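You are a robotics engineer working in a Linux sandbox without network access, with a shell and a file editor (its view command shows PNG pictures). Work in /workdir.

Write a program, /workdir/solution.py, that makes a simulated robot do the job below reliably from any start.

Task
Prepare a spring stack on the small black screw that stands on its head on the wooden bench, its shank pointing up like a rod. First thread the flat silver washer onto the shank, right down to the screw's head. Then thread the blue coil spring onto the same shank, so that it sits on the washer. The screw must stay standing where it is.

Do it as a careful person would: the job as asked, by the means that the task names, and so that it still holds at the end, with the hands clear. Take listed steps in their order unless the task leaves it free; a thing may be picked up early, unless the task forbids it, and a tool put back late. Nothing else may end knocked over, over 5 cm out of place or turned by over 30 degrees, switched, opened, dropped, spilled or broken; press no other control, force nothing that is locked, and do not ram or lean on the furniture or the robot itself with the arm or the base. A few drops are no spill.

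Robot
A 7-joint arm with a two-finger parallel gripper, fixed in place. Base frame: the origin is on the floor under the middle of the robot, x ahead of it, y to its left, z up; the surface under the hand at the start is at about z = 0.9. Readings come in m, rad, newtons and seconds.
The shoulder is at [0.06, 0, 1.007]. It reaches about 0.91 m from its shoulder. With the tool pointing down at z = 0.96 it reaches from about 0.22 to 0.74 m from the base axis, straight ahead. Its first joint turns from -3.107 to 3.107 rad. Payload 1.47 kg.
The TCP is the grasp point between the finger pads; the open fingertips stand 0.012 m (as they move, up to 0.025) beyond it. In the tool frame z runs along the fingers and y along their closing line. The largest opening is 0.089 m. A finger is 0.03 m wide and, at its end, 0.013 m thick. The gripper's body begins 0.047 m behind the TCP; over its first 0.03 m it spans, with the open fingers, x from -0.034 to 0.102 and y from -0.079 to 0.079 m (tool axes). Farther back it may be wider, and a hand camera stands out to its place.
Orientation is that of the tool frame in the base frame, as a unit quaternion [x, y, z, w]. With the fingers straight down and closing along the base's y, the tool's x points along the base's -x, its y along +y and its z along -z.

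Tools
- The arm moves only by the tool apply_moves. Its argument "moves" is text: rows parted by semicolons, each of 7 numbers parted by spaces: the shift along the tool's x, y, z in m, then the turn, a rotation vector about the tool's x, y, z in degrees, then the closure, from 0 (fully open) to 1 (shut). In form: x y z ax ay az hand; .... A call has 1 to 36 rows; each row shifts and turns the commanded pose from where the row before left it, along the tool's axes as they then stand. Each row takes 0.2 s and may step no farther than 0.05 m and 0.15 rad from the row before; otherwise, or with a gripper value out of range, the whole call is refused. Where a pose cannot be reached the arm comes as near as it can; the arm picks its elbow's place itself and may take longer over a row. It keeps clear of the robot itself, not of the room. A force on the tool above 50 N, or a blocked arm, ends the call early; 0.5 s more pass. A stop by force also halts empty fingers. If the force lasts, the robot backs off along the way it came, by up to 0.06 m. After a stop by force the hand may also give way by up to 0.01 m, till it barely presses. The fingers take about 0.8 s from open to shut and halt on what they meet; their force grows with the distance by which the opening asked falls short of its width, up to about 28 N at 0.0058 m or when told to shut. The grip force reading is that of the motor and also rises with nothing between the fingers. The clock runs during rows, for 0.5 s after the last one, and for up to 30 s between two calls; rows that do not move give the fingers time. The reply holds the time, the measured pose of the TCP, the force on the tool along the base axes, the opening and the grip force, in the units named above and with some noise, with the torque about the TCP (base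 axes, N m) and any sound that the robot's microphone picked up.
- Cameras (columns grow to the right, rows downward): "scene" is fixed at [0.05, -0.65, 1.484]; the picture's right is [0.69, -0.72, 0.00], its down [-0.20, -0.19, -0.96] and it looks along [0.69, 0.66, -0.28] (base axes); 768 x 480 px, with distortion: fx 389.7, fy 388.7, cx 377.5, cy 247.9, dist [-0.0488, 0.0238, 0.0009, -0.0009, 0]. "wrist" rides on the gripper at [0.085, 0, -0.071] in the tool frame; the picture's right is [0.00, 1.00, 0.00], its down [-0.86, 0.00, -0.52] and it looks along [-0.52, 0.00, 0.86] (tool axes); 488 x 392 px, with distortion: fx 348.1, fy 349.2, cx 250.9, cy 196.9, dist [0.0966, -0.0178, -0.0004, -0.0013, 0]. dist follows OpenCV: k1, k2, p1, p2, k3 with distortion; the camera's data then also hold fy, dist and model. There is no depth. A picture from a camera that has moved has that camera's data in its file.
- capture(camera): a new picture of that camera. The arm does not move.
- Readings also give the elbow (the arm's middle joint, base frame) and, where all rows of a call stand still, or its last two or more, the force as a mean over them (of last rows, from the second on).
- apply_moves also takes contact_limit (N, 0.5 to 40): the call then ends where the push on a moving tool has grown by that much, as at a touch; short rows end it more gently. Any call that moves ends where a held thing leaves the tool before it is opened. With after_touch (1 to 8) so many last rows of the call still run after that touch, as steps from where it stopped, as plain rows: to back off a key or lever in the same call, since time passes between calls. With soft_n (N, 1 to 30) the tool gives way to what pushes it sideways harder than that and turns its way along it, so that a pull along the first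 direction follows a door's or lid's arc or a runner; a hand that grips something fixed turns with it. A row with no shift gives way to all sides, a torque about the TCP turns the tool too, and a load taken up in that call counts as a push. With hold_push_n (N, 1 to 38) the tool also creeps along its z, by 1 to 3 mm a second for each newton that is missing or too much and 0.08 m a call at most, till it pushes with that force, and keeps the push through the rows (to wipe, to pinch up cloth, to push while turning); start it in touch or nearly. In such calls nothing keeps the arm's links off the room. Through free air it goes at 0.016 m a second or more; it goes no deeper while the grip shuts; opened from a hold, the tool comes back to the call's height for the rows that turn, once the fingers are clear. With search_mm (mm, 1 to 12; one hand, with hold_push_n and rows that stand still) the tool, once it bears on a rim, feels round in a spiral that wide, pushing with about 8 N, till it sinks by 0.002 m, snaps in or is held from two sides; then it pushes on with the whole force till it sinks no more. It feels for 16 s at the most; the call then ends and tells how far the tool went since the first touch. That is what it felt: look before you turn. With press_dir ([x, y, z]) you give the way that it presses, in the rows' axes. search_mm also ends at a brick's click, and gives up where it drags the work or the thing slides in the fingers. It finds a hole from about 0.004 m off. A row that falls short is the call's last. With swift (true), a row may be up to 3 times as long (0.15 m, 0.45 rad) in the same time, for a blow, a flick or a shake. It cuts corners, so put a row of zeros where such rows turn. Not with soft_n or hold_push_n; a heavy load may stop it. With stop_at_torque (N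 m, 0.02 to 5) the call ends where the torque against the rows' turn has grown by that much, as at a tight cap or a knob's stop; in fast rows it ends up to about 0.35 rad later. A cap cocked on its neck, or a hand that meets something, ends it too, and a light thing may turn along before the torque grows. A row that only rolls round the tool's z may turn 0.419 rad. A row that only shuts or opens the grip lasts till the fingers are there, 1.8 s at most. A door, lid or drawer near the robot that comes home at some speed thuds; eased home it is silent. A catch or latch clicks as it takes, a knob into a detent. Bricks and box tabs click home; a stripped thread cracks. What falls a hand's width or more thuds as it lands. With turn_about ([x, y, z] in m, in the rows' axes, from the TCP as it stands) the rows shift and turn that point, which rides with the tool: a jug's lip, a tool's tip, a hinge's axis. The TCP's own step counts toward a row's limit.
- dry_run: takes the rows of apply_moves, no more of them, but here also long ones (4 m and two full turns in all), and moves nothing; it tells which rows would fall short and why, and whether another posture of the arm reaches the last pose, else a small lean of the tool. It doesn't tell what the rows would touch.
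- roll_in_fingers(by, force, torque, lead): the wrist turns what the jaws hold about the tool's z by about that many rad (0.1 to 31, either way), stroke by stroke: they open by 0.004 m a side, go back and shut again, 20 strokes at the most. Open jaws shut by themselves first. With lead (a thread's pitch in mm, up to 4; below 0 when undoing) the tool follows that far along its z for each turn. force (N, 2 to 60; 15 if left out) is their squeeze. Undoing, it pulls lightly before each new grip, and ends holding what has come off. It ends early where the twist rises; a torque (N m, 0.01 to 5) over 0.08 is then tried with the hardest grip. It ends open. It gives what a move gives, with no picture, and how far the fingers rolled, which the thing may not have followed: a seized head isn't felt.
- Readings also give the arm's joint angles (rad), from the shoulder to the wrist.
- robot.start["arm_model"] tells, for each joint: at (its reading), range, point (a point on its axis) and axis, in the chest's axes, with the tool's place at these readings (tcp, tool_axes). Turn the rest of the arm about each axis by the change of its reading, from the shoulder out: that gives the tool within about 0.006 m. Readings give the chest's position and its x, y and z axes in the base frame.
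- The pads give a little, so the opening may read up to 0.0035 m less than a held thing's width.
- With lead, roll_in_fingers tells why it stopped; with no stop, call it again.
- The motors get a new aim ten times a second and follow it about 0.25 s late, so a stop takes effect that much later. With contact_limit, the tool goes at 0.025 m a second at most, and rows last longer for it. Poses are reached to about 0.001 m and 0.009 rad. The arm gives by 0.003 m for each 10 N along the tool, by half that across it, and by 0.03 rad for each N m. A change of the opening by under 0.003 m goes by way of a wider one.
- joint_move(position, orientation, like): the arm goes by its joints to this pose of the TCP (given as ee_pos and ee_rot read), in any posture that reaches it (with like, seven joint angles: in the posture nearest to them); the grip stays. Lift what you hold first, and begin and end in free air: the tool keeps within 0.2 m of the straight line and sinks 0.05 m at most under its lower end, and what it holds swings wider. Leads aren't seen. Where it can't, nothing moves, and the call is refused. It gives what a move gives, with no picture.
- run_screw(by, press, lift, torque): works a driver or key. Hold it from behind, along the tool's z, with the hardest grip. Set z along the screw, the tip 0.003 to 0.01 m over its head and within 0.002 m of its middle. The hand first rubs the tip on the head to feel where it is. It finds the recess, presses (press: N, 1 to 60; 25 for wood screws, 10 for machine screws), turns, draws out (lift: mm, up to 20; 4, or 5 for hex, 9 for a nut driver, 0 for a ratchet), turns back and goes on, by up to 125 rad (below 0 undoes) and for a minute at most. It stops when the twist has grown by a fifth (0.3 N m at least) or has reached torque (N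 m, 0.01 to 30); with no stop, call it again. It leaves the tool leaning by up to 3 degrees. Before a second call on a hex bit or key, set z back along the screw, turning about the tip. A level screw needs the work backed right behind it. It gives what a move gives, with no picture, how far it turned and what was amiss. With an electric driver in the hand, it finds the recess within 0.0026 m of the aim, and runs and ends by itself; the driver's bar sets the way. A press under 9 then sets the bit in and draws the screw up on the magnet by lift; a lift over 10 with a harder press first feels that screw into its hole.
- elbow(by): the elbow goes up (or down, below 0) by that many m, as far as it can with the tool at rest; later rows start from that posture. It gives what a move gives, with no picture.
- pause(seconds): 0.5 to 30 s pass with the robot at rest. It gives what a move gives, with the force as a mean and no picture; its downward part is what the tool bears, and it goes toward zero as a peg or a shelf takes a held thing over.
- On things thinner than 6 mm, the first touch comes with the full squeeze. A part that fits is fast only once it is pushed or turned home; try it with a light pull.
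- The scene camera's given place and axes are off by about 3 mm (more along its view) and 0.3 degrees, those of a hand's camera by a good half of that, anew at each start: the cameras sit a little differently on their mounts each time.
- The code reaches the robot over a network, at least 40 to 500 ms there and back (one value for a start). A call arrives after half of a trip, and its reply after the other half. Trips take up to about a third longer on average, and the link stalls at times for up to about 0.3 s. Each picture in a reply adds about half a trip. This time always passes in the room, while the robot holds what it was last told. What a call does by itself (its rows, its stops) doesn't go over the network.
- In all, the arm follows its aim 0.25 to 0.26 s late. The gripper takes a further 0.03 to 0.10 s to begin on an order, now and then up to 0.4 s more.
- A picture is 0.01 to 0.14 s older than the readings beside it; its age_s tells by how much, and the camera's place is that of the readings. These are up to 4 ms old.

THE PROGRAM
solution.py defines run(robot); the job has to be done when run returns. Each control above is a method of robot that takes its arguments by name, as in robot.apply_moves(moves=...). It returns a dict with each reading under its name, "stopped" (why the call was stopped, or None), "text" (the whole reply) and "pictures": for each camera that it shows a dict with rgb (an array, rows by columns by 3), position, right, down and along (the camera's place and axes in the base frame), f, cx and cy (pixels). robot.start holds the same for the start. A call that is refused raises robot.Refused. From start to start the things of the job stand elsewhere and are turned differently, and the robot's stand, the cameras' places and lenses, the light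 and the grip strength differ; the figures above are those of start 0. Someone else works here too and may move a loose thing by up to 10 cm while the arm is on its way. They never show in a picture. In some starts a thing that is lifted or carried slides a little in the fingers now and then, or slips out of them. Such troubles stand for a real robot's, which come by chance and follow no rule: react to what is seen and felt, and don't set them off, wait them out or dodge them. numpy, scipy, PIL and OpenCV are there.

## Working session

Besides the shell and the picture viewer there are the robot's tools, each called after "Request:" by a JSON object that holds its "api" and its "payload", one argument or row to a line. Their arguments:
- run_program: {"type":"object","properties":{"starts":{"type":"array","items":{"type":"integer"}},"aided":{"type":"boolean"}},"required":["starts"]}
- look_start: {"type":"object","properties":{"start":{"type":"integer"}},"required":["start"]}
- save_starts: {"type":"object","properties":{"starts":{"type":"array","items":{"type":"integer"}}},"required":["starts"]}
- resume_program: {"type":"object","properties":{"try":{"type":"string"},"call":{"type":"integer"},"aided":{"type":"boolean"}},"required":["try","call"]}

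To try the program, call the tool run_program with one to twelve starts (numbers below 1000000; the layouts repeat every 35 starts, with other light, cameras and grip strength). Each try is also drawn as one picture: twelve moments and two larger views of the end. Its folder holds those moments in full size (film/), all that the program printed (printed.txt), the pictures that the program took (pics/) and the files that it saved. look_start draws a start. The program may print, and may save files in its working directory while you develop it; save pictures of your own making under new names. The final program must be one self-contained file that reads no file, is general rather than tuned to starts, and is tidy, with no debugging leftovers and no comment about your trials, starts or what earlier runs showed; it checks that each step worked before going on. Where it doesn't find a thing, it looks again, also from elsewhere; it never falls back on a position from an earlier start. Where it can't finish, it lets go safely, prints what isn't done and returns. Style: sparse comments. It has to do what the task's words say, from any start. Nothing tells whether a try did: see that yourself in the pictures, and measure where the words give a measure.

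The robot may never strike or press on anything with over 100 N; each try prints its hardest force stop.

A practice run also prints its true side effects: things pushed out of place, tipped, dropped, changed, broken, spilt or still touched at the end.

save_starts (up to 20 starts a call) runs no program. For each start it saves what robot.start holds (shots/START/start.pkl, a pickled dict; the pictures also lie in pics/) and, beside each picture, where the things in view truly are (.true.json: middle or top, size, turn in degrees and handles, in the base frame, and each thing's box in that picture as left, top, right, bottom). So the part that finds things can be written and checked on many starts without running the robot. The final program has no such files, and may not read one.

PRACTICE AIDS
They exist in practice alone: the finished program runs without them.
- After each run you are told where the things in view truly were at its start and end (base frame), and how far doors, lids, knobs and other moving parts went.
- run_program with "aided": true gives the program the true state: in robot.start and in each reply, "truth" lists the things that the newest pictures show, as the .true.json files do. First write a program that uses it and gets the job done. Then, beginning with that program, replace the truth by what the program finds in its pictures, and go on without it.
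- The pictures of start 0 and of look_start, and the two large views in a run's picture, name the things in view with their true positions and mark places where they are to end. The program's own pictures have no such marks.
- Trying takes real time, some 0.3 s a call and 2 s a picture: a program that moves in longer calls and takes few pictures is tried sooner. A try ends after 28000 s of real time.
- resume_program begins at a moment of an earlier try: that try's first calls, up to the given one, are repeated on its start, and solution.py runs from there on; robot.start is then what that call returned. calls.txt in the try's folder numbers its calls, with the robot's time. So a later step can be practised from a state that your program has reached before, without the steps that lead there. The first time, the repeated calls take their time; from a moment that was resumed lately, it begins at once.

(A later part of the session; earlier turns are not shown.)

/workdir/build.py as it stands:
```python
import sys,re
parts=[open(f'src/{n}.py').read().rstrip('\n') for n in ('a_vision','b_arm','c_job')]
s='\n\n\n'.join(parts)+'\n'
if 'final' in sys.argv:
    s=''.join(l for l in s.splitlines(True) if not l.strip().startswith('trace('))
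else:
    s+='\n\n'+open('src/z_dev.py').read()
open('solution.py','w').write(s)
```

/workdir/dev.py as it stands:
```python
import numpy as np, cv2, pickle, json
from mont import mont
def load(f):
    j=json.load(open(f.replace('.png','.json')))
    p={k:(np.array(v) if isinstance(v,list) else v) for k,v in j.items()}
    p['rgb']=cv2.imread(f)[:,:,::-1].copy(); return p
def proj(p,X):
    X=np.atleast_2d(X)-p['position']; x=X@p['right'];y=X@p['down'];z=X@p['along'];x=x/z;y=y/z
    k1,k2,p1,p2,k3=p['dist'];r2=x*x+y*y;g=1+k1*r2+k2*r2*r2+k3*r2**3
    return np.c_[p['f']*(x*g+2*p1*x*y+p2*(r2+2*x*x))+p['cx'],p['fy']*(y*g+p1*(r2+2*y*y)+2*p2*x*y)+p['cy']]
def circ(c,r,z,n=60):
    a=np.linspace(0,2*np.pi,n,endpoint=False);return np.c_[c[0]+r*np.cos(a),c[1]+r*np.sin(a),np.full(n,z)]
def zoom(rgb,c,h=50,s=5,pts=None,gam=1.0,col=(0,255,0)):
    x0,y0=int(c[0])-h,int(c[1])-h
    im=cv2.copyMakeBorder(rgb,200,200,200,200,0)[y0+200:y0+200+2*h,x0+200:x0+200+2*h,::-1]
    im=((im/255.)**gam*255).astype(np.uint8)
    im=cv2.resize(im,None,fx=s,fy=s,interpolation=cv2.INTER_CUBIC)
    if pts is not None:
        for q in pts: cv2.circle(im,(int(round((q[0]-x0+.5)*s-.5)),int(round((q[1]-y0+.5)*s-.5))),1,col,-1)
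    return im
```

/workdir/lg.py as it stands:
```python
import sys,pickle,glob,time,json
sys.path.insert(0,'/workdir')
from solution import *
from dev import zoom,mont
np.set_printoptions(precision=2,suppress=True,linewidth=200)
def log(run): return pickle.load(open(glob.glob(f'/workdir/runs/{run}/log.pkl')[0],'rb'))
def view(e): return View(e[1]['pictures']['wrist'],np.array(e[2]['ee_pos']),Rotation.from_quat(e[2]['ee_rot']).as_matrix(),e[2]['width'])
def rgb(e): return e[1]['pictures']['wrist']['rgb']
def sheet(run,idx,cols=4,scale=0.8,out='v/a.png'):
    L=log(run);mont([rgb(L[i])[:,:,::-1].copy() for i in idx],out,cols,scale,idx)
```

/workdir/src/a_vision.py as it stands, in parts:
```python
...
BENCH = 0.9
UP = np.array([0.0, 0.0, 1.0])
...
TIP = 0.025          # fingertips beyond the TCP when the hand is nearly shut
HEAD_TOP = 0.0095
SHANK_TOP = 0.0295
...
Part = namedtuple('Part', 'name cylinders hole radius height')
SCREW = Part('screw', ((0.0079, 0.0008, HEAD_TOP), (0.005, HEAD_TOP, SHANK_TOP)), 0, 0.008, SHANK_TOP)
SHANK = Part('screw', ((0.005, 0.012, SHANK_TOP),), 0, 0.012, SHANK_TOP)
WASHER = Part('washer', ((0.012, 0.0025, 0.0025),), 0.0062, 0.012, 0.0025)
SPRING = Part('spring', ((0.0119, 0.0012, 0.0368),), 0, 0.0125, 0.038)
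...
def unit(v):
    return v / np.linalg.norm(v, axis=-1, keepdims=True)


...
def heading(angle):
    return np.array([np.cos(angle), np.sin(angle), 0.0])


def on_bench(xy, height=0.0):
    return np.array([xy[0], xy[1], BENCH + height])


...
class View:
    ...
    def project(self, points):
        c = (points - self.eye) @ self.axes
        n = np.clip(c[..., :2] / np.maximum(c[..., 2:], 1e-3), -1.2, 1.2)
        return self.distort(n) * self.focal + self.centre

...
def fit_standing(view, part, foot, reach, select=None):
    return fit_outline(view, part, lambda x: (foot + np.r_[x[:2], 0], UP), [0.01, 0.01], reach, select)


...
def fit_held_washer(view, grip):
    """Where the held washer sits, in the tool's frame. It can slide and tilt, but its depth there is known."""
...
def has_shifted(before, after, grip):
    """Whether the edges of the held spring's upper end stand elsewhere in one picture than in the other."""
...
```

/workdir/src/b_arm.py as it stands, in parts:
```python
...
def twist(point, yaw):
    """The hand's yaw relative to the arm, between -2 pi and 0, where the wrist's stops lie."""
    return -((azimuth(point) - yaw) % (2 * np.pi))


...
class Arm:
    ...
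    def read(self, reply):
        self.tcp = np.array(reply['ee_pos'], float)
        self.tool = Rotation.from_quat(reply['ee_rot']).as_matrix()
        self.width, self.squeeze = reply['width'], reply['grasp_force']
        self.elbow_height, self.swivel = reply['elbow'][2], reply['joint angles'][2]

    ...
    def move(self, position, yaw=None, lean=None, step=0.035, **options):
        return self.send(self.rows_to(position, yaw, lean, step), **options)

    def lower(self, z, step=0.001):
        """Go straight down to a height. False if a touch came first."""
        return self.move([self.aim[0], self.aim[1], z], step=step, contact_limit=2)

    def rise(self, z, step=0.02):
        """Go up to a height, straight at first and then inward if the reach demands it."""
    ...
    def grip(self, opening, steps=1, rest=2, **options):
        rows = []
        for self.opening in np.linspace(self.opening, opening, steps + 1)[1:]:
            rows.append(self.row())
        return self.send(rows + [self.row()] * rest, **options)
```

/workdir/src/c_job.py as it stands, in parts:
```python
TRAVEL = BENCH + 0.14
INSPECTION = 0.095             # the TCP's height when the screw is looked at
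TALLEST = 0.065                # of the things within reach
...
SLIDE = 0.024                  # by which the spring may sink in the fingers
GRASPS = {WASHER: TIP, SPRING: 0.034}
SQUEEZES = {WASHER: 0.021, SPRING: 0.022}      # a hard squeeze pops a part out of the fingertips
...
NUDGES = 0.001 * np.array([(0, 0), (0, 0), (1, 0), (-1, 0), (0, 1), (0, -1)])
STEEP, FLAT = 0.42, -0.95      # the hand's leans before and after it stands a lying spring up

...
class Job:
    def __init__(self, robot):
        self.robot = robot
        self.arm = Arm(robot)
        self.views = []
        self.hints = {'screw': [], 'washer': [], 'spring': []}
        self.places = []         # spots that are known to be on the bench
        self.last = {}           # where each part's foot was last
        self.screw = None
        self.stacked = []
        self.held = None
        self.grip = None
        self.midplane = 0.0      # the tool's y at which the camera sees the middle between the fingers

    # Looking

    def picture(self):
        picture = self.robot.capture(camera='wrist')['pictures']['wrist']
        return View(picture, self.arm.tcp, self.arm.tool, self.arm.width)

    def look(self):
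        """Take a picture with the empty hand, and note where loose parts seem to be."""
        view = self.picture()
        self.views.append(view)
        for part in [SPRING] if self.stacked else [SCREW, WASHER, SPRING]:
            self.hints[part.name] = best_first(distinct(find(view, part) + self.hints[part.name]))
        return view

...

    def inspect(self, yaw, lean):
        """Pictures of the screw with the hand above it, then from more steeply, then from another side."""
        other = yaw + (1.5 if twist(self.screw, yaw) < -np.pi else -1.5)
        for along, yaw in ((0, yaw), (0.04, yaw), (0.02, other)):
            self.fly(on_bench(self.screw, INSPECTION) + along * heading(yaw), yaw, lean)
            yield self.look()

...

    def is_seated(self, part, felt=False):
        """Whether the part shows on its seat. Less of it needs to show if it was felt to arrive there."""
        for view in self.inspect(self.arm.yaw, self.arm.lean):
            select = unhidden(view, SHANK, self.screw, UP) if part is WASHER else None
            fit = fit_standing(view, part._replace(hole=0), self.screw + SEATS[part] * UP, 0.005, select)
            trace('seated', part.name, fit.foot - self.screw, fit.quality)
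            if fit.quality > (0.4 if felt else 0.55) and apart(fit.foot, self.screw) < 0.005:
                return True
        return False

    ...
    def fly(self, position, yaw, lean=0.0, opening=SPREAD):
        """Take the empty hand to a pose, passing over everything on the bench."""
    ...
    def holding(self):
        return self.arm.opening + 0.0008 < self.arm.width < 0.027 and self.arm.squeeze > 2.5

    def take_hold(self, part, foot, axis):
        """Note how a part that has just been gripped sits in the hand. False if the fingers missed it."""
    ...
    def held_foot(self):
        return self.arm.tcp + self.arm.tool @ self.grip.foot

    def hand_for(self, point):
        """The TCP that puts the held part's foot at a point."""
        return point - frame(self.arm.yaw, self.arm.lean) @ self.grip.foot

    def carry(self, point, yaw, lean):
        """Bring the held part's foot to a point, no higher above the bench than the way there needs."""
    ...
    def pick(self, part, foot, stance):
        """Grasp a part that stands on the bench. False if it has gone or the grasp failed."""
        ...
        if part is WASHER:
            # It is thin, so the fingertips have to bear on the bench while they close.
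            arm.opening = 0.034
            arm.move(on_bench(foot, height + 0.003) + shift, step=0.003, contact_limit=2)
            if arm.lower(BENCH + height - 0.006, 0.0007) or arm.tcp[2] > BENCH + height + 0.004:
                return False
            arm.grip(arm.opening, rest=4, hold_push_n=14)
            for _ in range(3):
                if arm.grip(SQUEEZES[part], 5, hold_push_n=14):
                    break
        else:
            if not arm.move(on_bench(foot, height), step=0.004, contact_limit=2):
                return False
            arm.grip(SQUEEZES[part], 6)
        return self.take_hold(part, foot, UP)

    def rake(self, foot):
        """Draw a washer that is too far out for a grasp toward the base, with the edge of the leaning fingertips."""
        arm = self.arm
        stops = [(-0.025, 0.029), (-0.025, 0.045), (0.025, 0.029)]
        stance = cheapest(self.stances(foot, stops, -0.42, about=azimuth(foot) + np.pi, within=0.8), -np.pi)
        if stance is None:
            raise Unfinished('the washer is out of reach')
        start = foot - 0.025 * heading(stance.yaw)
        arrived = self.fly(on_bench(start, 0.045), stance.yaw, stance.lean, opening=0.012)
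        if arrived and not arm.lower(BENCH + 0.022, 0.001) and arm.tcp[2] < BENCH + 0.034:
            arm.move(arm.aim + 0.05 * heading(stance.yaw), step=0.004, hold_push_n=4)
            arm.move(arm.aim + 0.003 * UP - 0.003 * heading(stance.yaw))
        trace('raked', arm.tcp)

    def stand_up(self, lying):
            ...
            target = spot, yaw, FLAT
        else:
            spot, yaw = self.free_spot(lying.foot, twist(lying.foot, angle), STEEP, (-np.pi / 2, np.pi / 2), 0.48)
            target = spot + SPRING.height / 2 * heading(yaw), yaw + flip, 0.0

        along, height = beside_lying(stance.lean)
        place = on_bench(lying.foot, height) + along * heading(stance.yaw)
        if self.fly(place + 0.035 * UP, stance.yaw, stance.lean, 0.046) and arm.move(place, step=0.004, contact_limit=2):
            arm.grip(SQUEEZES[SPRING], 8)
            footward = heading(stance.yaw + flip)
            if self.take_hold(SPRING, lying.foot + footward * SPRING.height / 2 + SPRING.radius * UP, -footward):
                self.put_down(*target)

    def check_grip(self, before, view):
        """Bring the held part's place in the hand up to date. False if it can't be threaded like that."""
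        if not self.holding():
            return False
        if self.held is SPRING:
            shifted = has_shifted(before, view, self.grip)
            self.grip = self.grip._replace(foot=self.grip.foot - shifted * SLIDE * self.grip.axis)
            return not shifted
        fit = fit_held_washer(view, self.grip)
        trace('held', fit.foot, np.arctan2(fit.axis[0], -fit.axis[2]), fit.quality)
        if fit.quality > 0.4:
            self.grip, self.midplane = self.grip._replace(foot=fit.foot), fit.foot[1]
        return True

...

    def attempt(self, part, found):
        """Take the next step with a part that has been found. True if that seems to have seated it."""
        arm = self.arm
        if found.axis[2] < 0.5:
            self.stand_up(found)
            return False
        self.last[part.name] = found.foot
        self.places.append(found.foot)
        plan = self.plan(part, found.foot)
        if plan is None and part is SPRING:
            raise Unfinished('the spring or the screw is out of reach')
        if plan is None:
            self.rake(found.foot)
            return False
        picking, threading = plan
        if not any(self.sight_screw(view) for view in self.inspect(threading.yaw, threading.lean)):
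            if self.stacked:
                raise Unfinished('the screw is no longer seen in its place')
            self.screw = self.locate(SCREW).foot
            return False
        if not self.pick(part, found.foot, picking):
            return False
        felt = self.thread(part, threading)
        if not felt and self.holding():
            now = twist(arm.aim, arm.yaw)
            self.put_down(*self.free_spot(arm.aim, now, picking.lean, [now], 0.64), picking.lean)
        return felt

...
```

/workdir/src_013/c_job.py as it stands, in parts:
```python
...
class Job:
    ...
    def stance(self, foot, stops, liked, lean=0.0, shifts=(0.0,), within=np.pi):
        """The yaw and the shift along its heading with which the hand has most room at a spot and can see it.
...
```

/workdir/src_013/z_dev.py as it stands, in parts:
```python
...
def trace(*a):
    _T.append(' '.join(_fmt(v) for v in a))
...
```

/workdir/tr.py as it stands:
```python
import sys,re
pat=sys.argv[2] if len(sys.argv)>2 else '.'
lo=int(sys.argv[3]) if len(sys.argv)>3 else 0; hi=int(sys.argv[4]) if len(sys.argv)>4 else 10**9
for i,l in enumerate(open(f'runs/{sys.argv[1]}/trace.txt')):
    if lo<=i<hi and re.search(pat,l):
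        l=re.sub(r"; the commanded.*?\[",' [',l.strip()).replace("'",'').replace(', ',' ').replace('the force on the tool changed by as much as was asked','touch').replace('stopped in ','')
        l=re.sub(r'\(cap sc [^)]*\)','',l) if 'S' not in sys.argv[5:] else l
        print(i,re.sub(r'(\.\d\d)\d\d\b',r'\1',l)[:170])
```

```bash
cd /workdir && python tr.py 014_start1 '^(?!  pic)' | cut -c1-150; echo; python tr.py 014_start9 '^(?!  pic)' | cut -c1-150
```

```text
4 located screw [659.5 255.2 900.0] [0.0 0.0 1000.0] 1.00
6 located washer [654.1 306.4 900.0] [0.0 0.0 1000.0] 1.00
7 plan [0.01 0.0 -1.1 -1.58 0.0 0.0 0.0 -1.1 -1.5 0.0 0.0]
9 screw [660.1 254.8 900.0] [0.6 -0.3 0.0] 1.00
11 pick washer [654.5 305.3 900.0] 0.94
13 pick washer [654.8 304.9 900.0] 0.78
14 STOP call 21 row 8: touch [654.7 304.5 924.6] [0.2 0.2 1.0] 0.03
15 grasp [654.6 304.6 925.0] 0.02 7.30
16 carry 0.04
19 seated washer [0.0 0.0 9.5] 0.00
21 seated washer [0.0 0.0 9.5] 0.00
23 seated washer [0.0 0.0 9.5] 0.00
24 retry washer [659.6 255.3 945.2]
27 located washer [672.8 297.6 900.0] [0.0 0.0 1000.0] 1.00
28 plan [0.01 0.0 -2.04 -2.49 0.0 0.0 0.0 -2.04 -2.44 0.0 0.0]
30 screw [659.6 254.3 900.0] [-0.5 -0.5 0.0] 1.00
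32 pick washer [672.1 296.5 900.0] 0.87
34 pick washer [671.9 296.4 900.0] 0.69
35 STOP call 53 row 8: touch [671.0 296.2 924.8] [-0.8 -0.3 0.6] 0.03
36 grasp [670.9 297.8 925.1] 0.02 6.10
37 carry 0.04
39 held [-1.5 -0.1 25.1] 0.01 0.86
40 screw [659.7 254.3 900.0] [0.1 0.0 0.0] 1.00
41 off [0.3 0.1 32.0]
42 STOP call 60 row 12: touch [660.7 255.6 949.4] [0.3 -0.1 0.3] 0.02
43 seat [0.2 -0.2 24.3] True
45 held [-4.7 -0.2 25.1] 0.69 0.66
46 screw [659.4 254.1 900.0] [-0.3 -0.3 0.0] 0.91
47 off [-0.2 0.5 32.7]
48 STOP call 64 row 15: touch [661.6 258.6 947.9] [0.1 0.5 0.0] 0.02
49 seat [0.0 0.5 22.8] True
51 held [-7.4 -0.1 25.1] 0.86 0.47
52 screw [659.6 253.8 900.0] [0.3 -0.2 0.0] 0.90
53 off [1.3 -0.0 32.7]
54 STOP call 68 row 17: touch [664.2 260.5 946.7] [0.3 -0.3 0.0] 0.02
55 seat [1.1 0.0 21.6] True
57 held [-7.1 0.3 25.1] 0.85 0.52
58 screw [659.7 253.8 900.0] [0.1 0.0 0.0] 0.90
59 off [-1.5 0.2 32.2]
60 STOP call 72 row 18: touch [662.5 260.3 946.7] [0.6 0.5 0.6] 0.02
61 seat [-0.2 0.1 21.6] True
63 held [-6.9 0.2 25.1] 0.78 0.52
64 screw [659.7 253.9 900.0] [-0.0 0.0 0.0] 0.90
65 off [-0.3 -0.2 31.4]
66 STOP call 76 row 18: touch [663.0 261.2 946.1] [0.2 0.2 1.3] 0.02
67 seat [0.4 1.2 21.0] True
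69 held [-7.5 -0.0 25.1] 0.78 0.49
70 screw [659.6 254.0 900.0] [-0.1 0.1 0.0] 0.90
71 off [0.1 -0.9 32.8]
72 STOP call 80 row 17: touch [663.2 260.2 947.0] [0.1 0.1 0.9] 0.02
73 seat [0.2 -0.4 21.9] True
74 spot 0.77 [654.1 306.4 900.0] -2.44
75 carry 0.04
76 STOP call 84 row 10: touch [657.0 313.6 932.4] [0.3 -0.4 0.6] 0.02
77 down [654.0 306.7 907.3]
78 retry washer [654.0 306.7 907.3]
81 located washer [653.5 305.1 900.0] [0.0 0.0 1000.0] 1.00
82 plan [0.02 0.0 -1.73 -2.2 0.0 0.0 0.0 -1.73 -2.13 0.0 0.0]
84 screw [660.0 254.2 900.0] [0.4 0.2 0.0] 1.00
86 pick washer [653.2 303.6 900.0] 0.89
88 pick washer [653.4 303.2 900.0] 0.69
89 STOP call 100 row 8: touch [653.6 304.1 924.6] [-0.1 0.0 0.3] 0.03
90 grasp [652.7 305.4 925.1] 0.02 5.90
91 carry 0.04
93 held [-2.1 0.4 25.1] 0.01 0.86
94 screw [659.8 254.3 900.0] [-0.1 0.0 0.0] 1.00
95 off [0.8 -0.3 32.7]
96 STOP call 107 row 8: touch [660.0 256.5 953.9] [0.1 0.1 -0.3] 0.02
97 seat [0.3 -0.0 28.8] True
99 held [-3.3 0.4 25.1] 0.18 0.84
100 screw [659.8 254.1 900.0] [0.0 -0.1 0.0] 1.00
101 off [0.8 0.2 33.4]
102 STOP call 111 row 10: touch [659.9 257.2 952.1] [-0.8 0.2 0.4] 0.02
103 seat [0.1 -0.2 27.0] True
105 held [-4.4 0.6 25.1] 0.58 0.74
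106 screw [660.0 253.6 900.0] [0.1 -0.6 0.0] 0.93
107 off [1.5 0.1 31.7]
108 STOP call 115 row 11: touch [660.7 258.7 951.2] [-0.4 -0.1 0.8] 0.02
109 seat [0.6 0.7 26.1] True
111 held [-4.7 0.3 25.1] 0.60 0.68
112 screw [660.0 253.7 900.0] [-0.0 0.1 0.0] 0.93
113 off [-1.5 -0.2 32.3]
114 STOP call 119 row 13: touch [659.5 258.2 949.8] [-0.5 -0.2 0.0] 0.02
115 seat [-1.0 -0.2 24.7] True
117 held [-6.2 0.5 25.1] 0.76 0.64
118 screw [659.9 253.8 900.0] [-0.0 0.2 0.0] 0.90
119 off [0.3 1.0 33.3]
120 STOP call 123 row 16: touch [660.4 260.9 947.5] [-0.5 0.1 0.0] 0.02
121 seat [-0.1 0.9 22.4] True
123 held [-7.7 0.5 25.1] 0.84 0.54
124 screw [659.9 253.7 900.0] [-0.1 -0.1 0.0] 0.88
125 off [0.3 -0.7 33.0]
126 STOP call 127 row 16: touch [661.0 261.2 947.5] [0.3 -0.2 0.9] 0.02
127 seat [0.4 -0.2 22.4] True
128 spot 0.74 [654.1 306.4 900.0] -2.13
129 carry 0.04
130 STOP call 131 row 10: touch [654.2 313.9 932.2] [0.4 -0.3 1.2] 0.02
131 down [654.0 306.0 907.1]
132 retry washer [654.0 306.0 907.1]
135 located washer [654.8 304.9 900.0] [0.0 0.0 1000.0] 1.00
136 plan [0.01 0.0 -1.73 -2.2 0.0 0.0 0.0 -1.73 -2.13 0.0 0.0]
138 screw [659.8 254.2 900.0] [-0.0 0.5 0.0] 1.00
140 pick washer [654.5 304.3 900.0] 0.94
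142 pick washer [654.4 303.3 900.0] 0.68
143 STOP call 147 row 8: touch [654.8 303.2 924.6] [0.0 0.0 -0.4] 0.03
144 grasp [653.6 304.5 925.3] 0.02 7.00
145 carry 0.04
147 held [-1.6 0.4 25.3] 0.01 0.86
148 screw [660.3 253.9 900.0] [0.5 -0.4 0.0] 1.00
149 off [-0.4 -0.1 33.0]
150 STOP call 154 row 33: touch [660.2 255.2 935.3] [0.2 0.0 0.3] 0.02
151 seat [0.1 -0.3 10.0] True
153 seated washer [0.0 1.0 9.5] 1.00
155 located spring [511.3 81.4 900.0] [0.0 0.0 1000.0] 0.98
156 plan [0.01 0.0 -1.57 -1.75 0.0 0.0 0.0 -1.41 -1.81 0.0 0.0]
158 screw [660.3 254.0 900.0] [0.0 0.1 0.0] 0.81
160 pick spring [511.6 80.6 900.0] 0.95
162 pick spring [511.4 80.4 900.0] 0.91
163 grasp [511.5 80.2 933.4] 0.02 4.00
165 carry 0.06
167 match 0.71
168 screw [660.3 253.9 900.0] [0.0 -0.1 0.0] 0.82
169 off [0.1 0.1 31.6]
170 STOP call 177 row 26: touch [660.1 254.4 946.8] [-0.7 -0.2 1.1] 0.02
171 seat [0.2 0.6 13.4] True
173 seated spring [0.0 0.9 12.0] 0.95

4 located screw [689.2 3.9 900.0] [0.0 0.0 1000.0] 1.00
6 located washer [639.0 234.0 900.0] [0.0 0.0 1000.0] 0.91
7 plan [0.01 0.0 -0.47 -0.86 0.0 0.0 0.0 -0.79 -0.79 0.0 0.0]
9 screw [689.9 3.8 900.0] [0.7 -0.1 0.0] 1.00
11 pick washer [638.7 234.3 900.0] 0.70
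13 pick washer [638.8 234.4 900.0] 0.75
14 STOP call 21 row 6: touch [638.1 235.0 924.6] [-0.7 0.1 -0.3] 0.03
15 grasp [639.2 234.2 925.2] 0.02 11.60
16 carry 0.05
17 STOP call 24 row 15: the held thing left the tool [677.2 61.3 970.9] [0.8 -1.4 0.2] 0.02
18 retry washer [676.8 61.7 945.7]
22 located washer [654.5 168.1 900.0] [0.0 0.0 1000.0] 0.92
23 plan [0.01 0.0 -0.47 -0.75 0.0 0.0 0.0 -0.79 -0.79 0.0 0.0]
25 screw [689.9 3.9 900.0] [0.0 0.1 0.0] 1.00
27 pick washer [654.4 168.4 900.0] 0.79
29 pick washer [654.5 168.3 900.0] 0.75
30 STOP call 45 row 9: touch [654.5 168.8 924.6] [0.3 0.7 0.4] 0.03
31 grasp [655.4 167.6 925.3] 0.02 8.20
32 carry 0.05
34 held [1.4 -0.8 25.3] 0.04 0.81
35 screw [689.8 3.7 900.0] [-0.1 -0.2 0.0] 1.00
36 off [-0.4 -0.3 33.0]
37 STOP call 51 row 32: touch [691.5 2.9 935.2] [-0.7 -1.1 1.0] 0.02
38 seat [0.2 -0.4 9.9] True
40 seated washer [0.2 -0.2 9.5] 1.00
42 located spring [791.2 64.3 900.0] [0.0 0.0 1000.0] 0.96
43 plan [2.16 1.1 2.51 -3.86 -0.24 0.0 0.0 2.36 -3.93 -0.24 0.0]
45 screw [691.4 4.9 900.0] [1.6 1.2 0.0] 0.78
47 pick spring [792.9 65.7 900.0] 0.99
49 pick spring [793.0 65.8 900.0] 0.91
50 grasp [793.9 65.0 933.5] 0.02 7.50
52 carry 0.06
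54 match 0.82
55 screw [695.2 0.3 900.0] [3.8 -4.6 0.0] 0.62
56 off [-0.3 -0.1 31.4]
57 STOP call 74 row 8: touch [695.7 -0.9 960.8] [-0.5 -0.5 0.1] 0.02
58 seat [0.2 0.2 27.3] True
60 match 0.02
61 spot 0.57 [743.2 32.3 900.0] -3.28
62 carry 0.03
63 STOP call 79 row 25: touch [743.4 31.4 935.6] [0.7 0.0 0.4] 0.02
64 down [742.3 32.2 878.1]
65 retry spring [742.3 32.2 878.1]
68 located spring [740.6 31.9 900.0] [0.0 0.0 1000.0] 1.00
69 plan [0.01 0.0 -2.98 -3.03 0.0 0.0 0.0 -2.98 -2.98 0.0 0.0]
71 screw [690.3 5.1 900.0] [-4.9 4.8 0.0] 0.79
73 pick spring [740.5 31.7 900.0] 0.95
75 pick spring [740.5 31.7 900.0] 0.91
76 grasp [740.7 31.7 933.1] 0.02 8.70
78 carry 0.06
79 STOP call 99 row 8: the held thing left the tool [728.2 26.7 992.7] [0.7 -0.7 2.0] 0.02
80 retry spring [728.3 27.4 959.6]
83 located spring [738.1 27.1 900.0] [0.0 0.0 1000.0] 1.00
84 plan [0.0 0.0 -2.98 -3.02 0.0 0.0 0.0 -2.98 -2.99 0.0 0.0]
86 screw [690.1 5.2 900.0] [-0.2 0.1 0.0] 0.79
88 pick spring [738.2 27.0 900.0] 0.95
90 pick spring [738.3 27.1 900.0] 0.87
91 grasp [738.3 27.8 934.7] 0.02 7.30
93 carry 0.06
95 match 0.76
96 screw [690.2 5.2 900.0] [0.1 0.0 0.0] 0.75
97 off [0.4 0.4 31.8]
98 STOP call 120 row 28: touch [690.8 5.3 947.3] [0.5 0.0 0.4] 0.02
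99 seat [0.4 0.9 12.6] True
101 seated spring [-0.0 0.4 12.0] 0.93
```

```bash
cd /workdir && python tr.py 014_start1 '.' 14 48 S; python tr.py 014_start1 '.' 88 100 S;  python tr.py 014_start1 '.' 143 153 S; python - <<'E'
from lg import *
L=log('014_start1')
print(L[16][1]['truth'][:2])
E
```

```text
14 STOP call 21 row 8: touch [654.7 304.5 924.6] [0.2 0.2 1.0] 0.03
15 grasp [654.6 304.6 925.0] 0.02 7.30
16 carry 0.04
17 pic 8 call 26 t 49.30 [659.7 255.1 970.2] (washer [0.672 0.296 0.901] 180) (cap sc [0.66 0.254 0.915] 0) (die sp [0.511 0.08 0.919] 0)
18 pic 9 call 30 t 56.80 [660.5 254.1 995.6] (washer [0.672 0.296 0.901] 180) (cap sc [0.66 0.254 0.915] 0) (die sp [0.511 0.08 0.919] 0)
19 seated washer [0.0 0.0 9.5] 0.00
20 pic 10 call 34 t 63.10 [678.1 219.2 994.9] (washer [0.672 0.296 0.901] 180) (cap sc [0.66 0.254 0.915] 0) (die sp [0.511 0.08 0.919] 0)
21 seated washer [0.0 0.0 9.5] 0.00
22 pic 11 call 38 t 71.60 [643.0 244.6 994.5] (washer [0.672 0.296 0.901] 180) (cap sc [0.66 0.254 0.915] 0) (die sp [0.511 0.08 0.919] 0)
23 seated washer [0.0 0.0 9.5] 0.00
24 retry washer [659.6 255.3 945.2]
25 pic 12 call 39 t 71.60 [643.0 244.6 994.5] (washer [0.672 0.296 0.901] 180) (cap sc [0.66 0.254 0.915] 0) (die sp [0.511 0.08 0.919] 0)
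26 pic 13 call 42 t 76.80 [650.3 288.0 1039.0] (washer [0.672 0.296 0.901] 180) (cap sc [0.66 0.254 0.915] 0) (die sp [0.511 0.08 0.919] 0)
27 located washer [672.8 297.6 900.0] [0.0 0.0 1000.0] 1.00
28 plan [0.01 0.0 -2.04 -2.49 0.0 0.0 0.0 -2.04 -2.44 0.0 0.0]
29 pic 14 call 45 t 82.50 [660.1 255.2 995.3] (washer [0.672 0.296 0.901] 180) (cap sc [0.66 0.254 0.915] 0) (die sp [0.511 0.08 0.919] 0)
30 screw [659.6 254.3 900.0] [-0.5 -0.5 0.0] 1.00
31 pic 15 call 49 t 90.80 [672.4 297.3 956.8] (washer [0.672 0.296 0.901] 180) (cap sc [0.66 0.254 0.915] 0) (die sp [0.511 0.08 0.919] 0)
32 pick washer [672.1 296.5 900.0] 0.87
33 pic 16 call 51 t 93.50 [671.7 296.6 938.0] (washer [0.672 0.296 0.901] 180) (cap sc [0.66 0.254 0.915] 0) (die sp [0.511 0.08 0.919] 0)
34 pick washer [671.9 296.4 900.0] 0.69
35 STOP call 53 row 8: touch [671.0 296.2 924.8] [-0.8 -0.3 0.6] 0.03
36 grasp [670.9 297.8 925.1] 0.02 6.10
37 carry 0.04
38 pic 17 call 58 t 106.60 [659.9 254.6 969.9] (washer [0.66 0.254 0.946] 180) (cap sc [0.66 0.254 0.915] 0) (die sp [0.511 0.08 0.919] 0)
39 held [-1.5 -0.1 25.1] 0.01 0.86
40 screw [659.7 254.3 900.0] [0.1 0.0 0.0] 1.00
41 off [0.3 0.1 32.0]
42 STOP call 60 row 12: touch [660.7 255.6 949.4] [0.3 -0.1 0.3] 0.02
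43 seat [0.2 -0.2 24.3] True
44 pic 18 call 62 t 114.10 [660.4 255.5 969.5] (washer [0.66 0.254 0.947] 141) (cap sc [0.66 0.254 0.915] 0) (die sp [0.511 0.08 0.919] 0)
45 held [-4.7 -0.2 25.1] 0.69 0.66
46 screw [659.4 254.1 900.0] [-0.3 -0.3 0.0] 0.91
47 off [-0.2 0.5 32.7]
88 pick washer [653.4 303.2 900.0] 0.69
89 STOP call 100 row 8: touch [653.6 304.1 924.6] [-0.1 0.0 0.3] 0.03
90 grasp [652.7 305.4 925.1] 0.02 5.90
91 carry 0.04
92 pic 28 call 105 t 205.50 [660.2 256.3 970.6] (washer [0.66 0.255 0.947] 180) (cap sc [0.66 0.254 0.915] 0) (die sp [0.511 0.08 0.919] 0)
93 held [-2.1 0.4 25.1] 0.01 0.86
94 screw [659.8 254.3 900.0] [-0.1 0.0 0.0] 1.00
95 off [0.8 -0.3 32.7]
96 STOP call 107 row 8: touch [660.0 256.5 953.9] [0.1 0.1 -0.3] 0.02
97 seat [0.3 -0.0 28.8] True
98 pic 29 call 109 t 211.70 [660.0 256.5 970.4] (washer [0.66 0.255 0.947] 170) (cap sc [0.66 0.254 0.915] 0) (die sp [0.511 0.08 0.919] 0)
99 held [-3.3 0.4 25.1] 0.18 0.84
143 STOP call 147 row 8: touch [654.8 303.2 924.6] [0.0 0.0 -0.4] 0.03
144 grasp [653.6 304.5 925.3] 0.02 7.00
145 carry 0.04
146 pic 39 call 152 t 296.70 [659.7 255.1 970.8] (washer [0.66 0.254 0.947] 180) (cap sc [0.66 0.254 0.915] 0) (die sp [0.511 0.08 0.919] 0)
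147 held [-1.6 0.4 25.3] 0.01 0.86
148 screw [660.3 253.9 900.0] [0.5 -0.4 0.0] 1.00
149 off [-0.4 -0.1 33.0]
150 STOP call 154 row 33: touch [660.2 255.2 935.3] [0.2 0.0 0.3] 0.02
151 seat [0.1 -0.3 10.0] True
152 pic 40 call 158 t 312.80 [660.8 253.9 994.6] (washer [0.66 0.255 0.911] 180) (cap sc [0.66 0.254 0.915] 0) (die sp [0.511 0.08 0.919] 0)
[{'name': 'washer', 'centre': [0.672, 0.296, 0.901], 'size': [0.024, 0.024, 0.003], 'yaw': 127.0, 'tilt': 180, 'foot_top_z': [0.9, 0.903]}, {'name': 'cap screw', 'centre': [0.66, 0.254, 0.915], 'size': [0.016, 0.016, 0.03], 'yaw': -153.0, 'tilt': 0, 'foot_top_z': [0.9, 0.929]}]
```

```bash
cd /workdir && python - <<'E'
import pickle,numpy as np
for run,lo,hi in (('014_start1',15,21),('014_start9',15,20)):
    M=pickle.load(open(f'runs/{run}/moves.pkl','rb'))
    for i,(n,kw,r) in enumerate(M):
        if lo-2<=i<hi: print(i,n,len(kw.get('moves','').split(';')),{k:v for k,v in kw.items() if k!='moves'},r['clock'],np.round(r['ee_pos'],4),r['width'],r['grasp_force'],r['force'],(r['stopped'] or '')[:50], [l for l in r['text'].split('\n') if 'sound' in l or 'hear' in l])
E
grep -h '^grasp' runs/014_start*/trace.txt
```

```text
13 apply_moves 5 {'hold_push_n': 14} 42.4 [0.6555 0.305  0.9244] 0.0349 2.3 [-1.9, -3.4, 13.5]  []
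14 apply_moves 7 {'hold_push_n': 14} 45.4 [0.6546 0.3046 0.925 ] 0.0239 7.3 [-3.9, -3.1, 13.4]  []
15 apply_moves 8 {} 47.9 [0.6596 0.2558 0.9594] 0.0239 7.0 [-0.9, 0.2, 0.8]  []
16 apply_moves 3 {'contact_limit': 3} 49.3 [0.6597 0.2551 0.9702] 0.0236 0.0 [-0.1, 0.9, -0.9]  []
17 apply_moves 8 {} 52.6 [0.6598 0.2551 0.9702] 0.038 0.2 [0.5, -0.9, -0.5]  []
18 apply_moves 7 {} 54.9 [0.6601 0.2553 1.0197] 0.0375 0.1 [0.4, 0.1, 0.2]  []
19 apply_moves 5 {'contact_limit': 3} 56.8 [0.6605 0.2541 0.9956] 0.0375 0.0 [-0.1, 0.0, -0.1]  []
20 apply_moves 3 {} 59.1 [0.6591 0.2544 1.0384] 0.0375 0.2 [-0.1, 0.1, -0.2]  []
13 apply_moves 5 {'hold_push_n': 14} 40.9 [0.6385 0.2359 0.9246] 0.0353 2.7 [-6.0, -2.6, 13.9]  []
14 apply_moves 7 {'hold_push_n': 14} 43.2 [0.6392 0.2342 0.9252] 0.0239 11.6 [-5.5, -4.3, 15.2]  []
15 apply_moves 16 {} 46.8 [0.6772 0.0613 0.9709] 0.0211 0.1 [0.8, -1.4, 0.2] stopped in row 15: the held thing left the tool; t []
16 apply_moves 8 {} 49.5 [0.6758 0.0652 0.9708] 0.0436 0.0 [-0.5, -0.6, 0.2]  []
17 apply_moves 7 {} 51.6 [0.6768 0.0658 1.0214] 0.0377 0.1 [0.8, 0.0, -0.5]  []
18 apply_moves 1 {} 53.1 [0.6758 0.065  1.0414] 0.0377 0.0 [-0.8, 0.4, 0.9]  []
19 apply_moves 3 {} 54.4 [0.6683 0.0596 1.1198] 0.0888 0.1 [-0.3, -0.1, -0.6]  []
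grasp [654.6, 304.6, 925.0] 0.0239 7.3000
grasp [670.9, 297.8, 925.1] 0.0240 6.1000
grasp [652.7, 305.4, 925.1] 0.0240 5.9000
grasp [653.6, 304.5, 925.3] 0.0238 7.0000
grasp [511.5, 80.2, 933.4] 0.0243 4.0000
grasp [506.0, 383.6, 925.2] 0.0236 10.2000
grasp [359.2, 162.8, 935.2] 0.0243 7.8000
grasp [635.5, 302.5, 925.2] 0.0241 8.1000
grasp [538.2, 93.4, 934.2] 0.0245 5.8000
grasp [695.9, 240.5, 925.3] 0.0231 7.9000
grasp [720.4, 33.0, 933.5] 0.0243 5.3000
grasp [698.7, 216.9, 925.1] 0.0240 9.0000
grasp [495.3, 225.1, 933.3] 0.0250 6.5000
grasp [639.2, 234.2, 925.2] 0.0239 11.6000
grasp [655.4, 167.6, 925.3] 0.0232 8.2000
grasp [793.9, 65.0, 933.5] 0.0243 7.5000
grasp [740.7, 31.7, 933.1] 0.0246 8.7000
grasp [738.3, 27.8, 934.7] 0.0247 7.3000
```

```bash
cd /workdir && python - <<'E'
import pickle,numpy as np,glob
for run in sorted(glob.glob('runs/014_*')):
    M=pickle.load(open(f'{run}/moves.pkl','rb'))
    for i,(n,kw,r) in enumerate(M[:-1]):
        if 'hold_push_n' in kw and 'hold_push_n' not in M[i+1][1]:
            rows=np.array([x.split() for x in M[i+1][1]['moves'].split(';')],float)
            print(run[5:],i,r['ee_pos'][2],'asked dz',round(-rows[:,2].sum(),4),'got',round(M[i+1][2]['ee_pos'][2]-r['ee_pos'][2],4),len(rows), r['text'][:0])
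M=pickle.load(open('runs/014_start1/moves.pkl','rb'))
for i in (12,13,14,15): print(M[i][2]['text'][:600].split('joint angles')[0],'\n')
print(M[15][1])
E
```

```text
014_start1 14 0.925 asked dz 0.0453 got 0.0344 8 
014_start1 37 0.9251 asked dz 0.0453 got 0.0338 7 
014_start1 73 0.9251 asked dz 0.0454 got 0.0339 7 
014_start1 109 0.9253 asked dz 0.0455 got 0.0335 7 
014_start15 18 0.9252 asked dz 0.0455 got 0.0337 11 
014_start19 14 0.9252 asked dz 0.0453 got 0.0345 15 
014_start3 9 0.9291 asked dz 0.0015 got 0.0 1 
014_start3 26 0.9253 asked dz 0.0453 got 0.0341 9 
014_start30 15 0.9251 asked dz 0.0855 got 0.0691 16 
014_start9 14 0.9252 asked dz 0.0574 got 0.0457 16 
014_start9 32 0.9253 asked dz 0.0575 got 0.0462 13 
clock: 40.5
ee_pos: [0.6547, 0.3045, 0.9246]
ee_rot: [0.523, 0.853, 0.0, 0.0]
force: [0.2, 0.2, 1.0]
ft_torque: [0.05, 0.02, -0.02]
width: 0.0338
grasp_force: 0.1
 

clock: 42.4
ee_pos: [0.6555, 0.305, 0.9244]
ee_rot: [0.523, 0.853, 0.001, 0.001]
force: [-1.9, -3.4, 13.5]
mean force: [-2.0, -1.82, 10.86]
ft_torque: [-0.17, 0.3, 0.01]
width: 0.0349
grasp_force: 2.3
 

clock: 45.4
ee_pos: [0.6546, 0.3046, 0.925]
ee_rot: [0.523, 0.853, 0.001, 0.001]
force: [-3.9, -3.1, 13.4]
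mean force: [-5.69, -3.46, 14.12]
ft_torque: [-0.15, 0.33, -0.03]
width: 0.0239
grasp_force: 7.3
 

clock: 47.9
ee_pos: [0.6596, 0.2558, 0.9594]
ee_rot: [0.523, 0.853, 0.0, 0.0]
force: [-0.9, 0.2, 0.8]
ft_torque: [-0.02, -0.02, 0.0]
width: 0.0239
grasp_force: 7.0
 

{'moves': '-0.00000 0.00001 -0.01133 0.06890 0.01654 -0.01586 0.76404; 0.00000 0.00000 -0.01133 -0.00000 -0.00000 -0.00000 0.76404; 0.00000 0.00000 -0.01133 -0.00000 -0.00000 -0.00000 0.76404; 0.00000 0.00000 -0.01133 -0.00000 -0.00000 -0.00000 0.76404; 0.00000 0.00000 0.00000 0.00000 0.00000 0.00000 0.76404; -0.01570 -0.00598 0.00000 -0.00000 -0.00000 -0.02295 0.76404; -0.01570 -0.00598 0.00000 0.00000 0.00000 0.00035 0.76404; -0.01570 -0.00598 0.00000 0.00000 0.00000 0.02260 0.76404'}
```

```bash
cd /workdir && python - <<'E'
p='src/a_vision.py'; s=open(p).read()
s=s.replace("SHANK = Part('screw', ((0.005, 0.012, SHANK_TOP),), 0, 0.012, SHANK_TOP)","SHANK = Part('screw', ((0.005, 0.018, SHANK_TOP),), 0, 0.005, SHANK_TOP)")
open(p,'w').write(s)
p='src/c_job.py'; s=open(p).read()
def rep(a,b):
    global s
    assert s.count(a)==1,(s.count(a),a)
    s=s.replace(a,b)
def between(a,b,new):
    global s
    i=s.index(a); j=s.index(b,i); s=s[:i]+new+s[j:]
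between("INSPECTION =","TALLEST","")
between("GRASPS =","STEEP, FLAT",'''SQUEEZE = 0.021                # a harder one pops a part out of the fingertips
GRASPS = {WASHER: TIP, SPRING: 0.034}
HOVERS = {WASHER: SPRING.height + 0.007, SPRING: SHANK_TOP + 0.004 + SLIDE}
SEATS = {WASHER: HEAD_TOP, SPRING: HEAD_TOP + WASHER.height}
# From these heights the camera sees the shank's top just as it sees the part, so that its errors cancel.
SIGHTS = {WASHER: SHANK_TOP + 0.002 + TIP, SPRING: 0.085}
''')
s=s.replace("SQUEEZES[part]","SQUEEZE").replace("SQUEEZES[SPRING]","SQUEEZE")
rep("        self.midplane = 0.0      # the tool's y at which the camera sees the middle between the fingers\n",
"        self.midplane = 0.0      # the tool's y at which the camera sees the middle between the fingers\n        self.skew = 0.0          # correction along the tool's x, learnt where the washer catches on the shank\n")
between("    def inspect(","    def is_seated",'''    def inspect(self, height, yaw, lean):
        """Pictures of the screw with the hand above it, then from more steeply, then from another side."""
        other = yaw + (1.5 if twist(self.screw, yaw) < -np.pi else -1.5)
        for along, height, yaw in ((0, height, yaw), (0.04, 0.095, yaw), (0.02, 0.095, other)):
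            self.fly(on_bench(self.screw, height) + along * heading(yaw), yaw, lean)
            yield self.look()

    def sight_screw(self, part, stance):
        """Refit the screw's place to the top of its shank, with the hand turned as it will be for the threading."""
        for view, reach in ((view, reach) for view in self.inspect(SIGHTS[part], stance.yaw, stance.lean)
                            for reach in (0.004, 0.01)):
            base, top = view.project(np.array([self.screw, self.screw + SHANK_TOP * UP]))
            fit = fit_standing(view, SHANK, self.screw, reach, lambda uv, normal: normal @ unit(top - base) > -0.3)
            trace('screw', fit.foot, fit.foot - self.screw, fit.quality)
            if fit.quality > 0.6:
                self.screw = fit.foot
                return True
        return False

''')
rep("self.inspect(self.arm.yaw, self.arm.lean)","self.inspect(0.095, self.arm.yaw, self.arm.lean)")
rep('''            arm.grip(SQUEEZE, 6)
        return self.take_hold(part, foot, UP)
''','''            arm.grip(SQUEEZE, 6)
        # The push has left the arm's aim below the bench, which a short lift sets right.
        return self.take_hold(part, foot, UP) and (part is SPRING or arm.rise(arm.aim[2] + 0.015, 0.005))
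''')
rep("arm.move(arm.aim + 0.003 * UP - 0.003 * heading(stance.yaw))","arm.move(arm.aim + 0.008 * UP - 0.003 * heading(stance.yaw))")
between("    def check_grip(","    def attempt(",'''    def check_grip(self, before, caught):
        """Bring the held part's place in the hand up to date. False if it can't be threaded like that."""
        view = self.picture()
        if not self.holding():
            return False
        if self.held is SPRING:
            shifted = has_shifted(before, view, self.grip)
            self.grip = self.grip._replace(foot=self.grip.foot - shifted * SLIDE * self.grip.axis)
            return not shifted
        fit = fit_held_washer(view, self.grip)
        tilt = np.arctan2(fit.axis[0], -fit.axis[2])
        trace('held', fit.foot, tilt, fit.quality)
        if fit.quality < 0.4:
            return False
        if caught and abs(tilt) > 0.1:
            self.skew += 0.0006 * np.sign(tilt)      # the shank is under the side that it has pushed up
        self.grip, self.midplane = self.grip._replace(foot=fit.foot + [self.skew, 0, 0]), fit.foot[1]
        return abs(tilt) < 0.3

    def thread(self, part, stance):
        """Lower the held part over the shank. True if it was felt to come to rest on its seat."""
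        arm = self.arm
        before = self.picture() if part is SPRING else None
        if not self.carry(on_bench(self.screw, HOVERS[part]), stance.yaw, stance.lean):
            return False
        hover = arm.aim[2]
        for tries in range(3):
            if not self.check_grip(before, tries > 0):
                break
            arm.move(self.hand_for(self.screw + (SHANK_TOP + 0.003) * UP), step=0.004, contact_limit=2)
            trace('off', self.held_foot() - self.screw)
            touched = self.holding() and not arm.lower(self.hand_for(self.screw)[2] + SEATS[part] - 0.005, 0.0008)
            trace('seat', self.held_foot() - self.screw, touched)
            if not self.holding():
                break
            if touched and self.held_foot()[2] < BENCH + SEATS[part] + 0.008:
                return True
            if not arm.rise(hover, 0.006) or not touched:
                break
        return False

''')
rep("        if not any(self.sight_screw(view) for view in self.inspect(threading.yaw, threading.lean)):","        if not self.sight_screw(part, threading):")
rep('''        if not self.pick(part, found.foot, picking):
            return False
        felt = self.thread(part, threading)
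        if not felt and self.holding():
''','''        felt = self.pick(part, found.foot, picking) and self.thread(part, threading)
        if not felt and self.held and self.holding():
''')
open(p,'w').write(s)
E
python build.py && python -c "import solution"
```

```text
(no output)
```

```bash
cd /workdir && python - <<'E'
p='src/c_job.py'; s=open(p).read()
def rep(a,b):
    global s
    assert s.count(a)==1,(s.count(a),a)
    s=s.replace(a,b)
def between(a,b,new):
    global s
    i=s.index(a); j=s.index(b,i); s=s[:i]+new+s[j:]
rep('''        if fit.quality < 0.4:
            return False
''','''        if fit.quality < 0.4:
            return not caught
''')
between("        for view, reach in ((view","    def is_seated",'''        for view in self.inspect(SIGHTS[part], stance.yaw, stance.lean):
            base, top = view.project(np.array([self.screw, self.screw + SHANK_TOP * UP]))
            for reach in (0.004, 0.01):
                fit = fit_standing(view, SHANK, self.screw, reach, lambda uv, normal: normal @ unit(top - base) > -0.3)
                trace('screw', fit.foot, fit.foot - self.screw, fit.quality)
                if fit.quality > 0.6:
                    self.screw = fit.foot
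                    return True
        return False

''')
open(p,'w').write(s)
E
python build.py && python -c "import solution"
```

```text
(no output)
```

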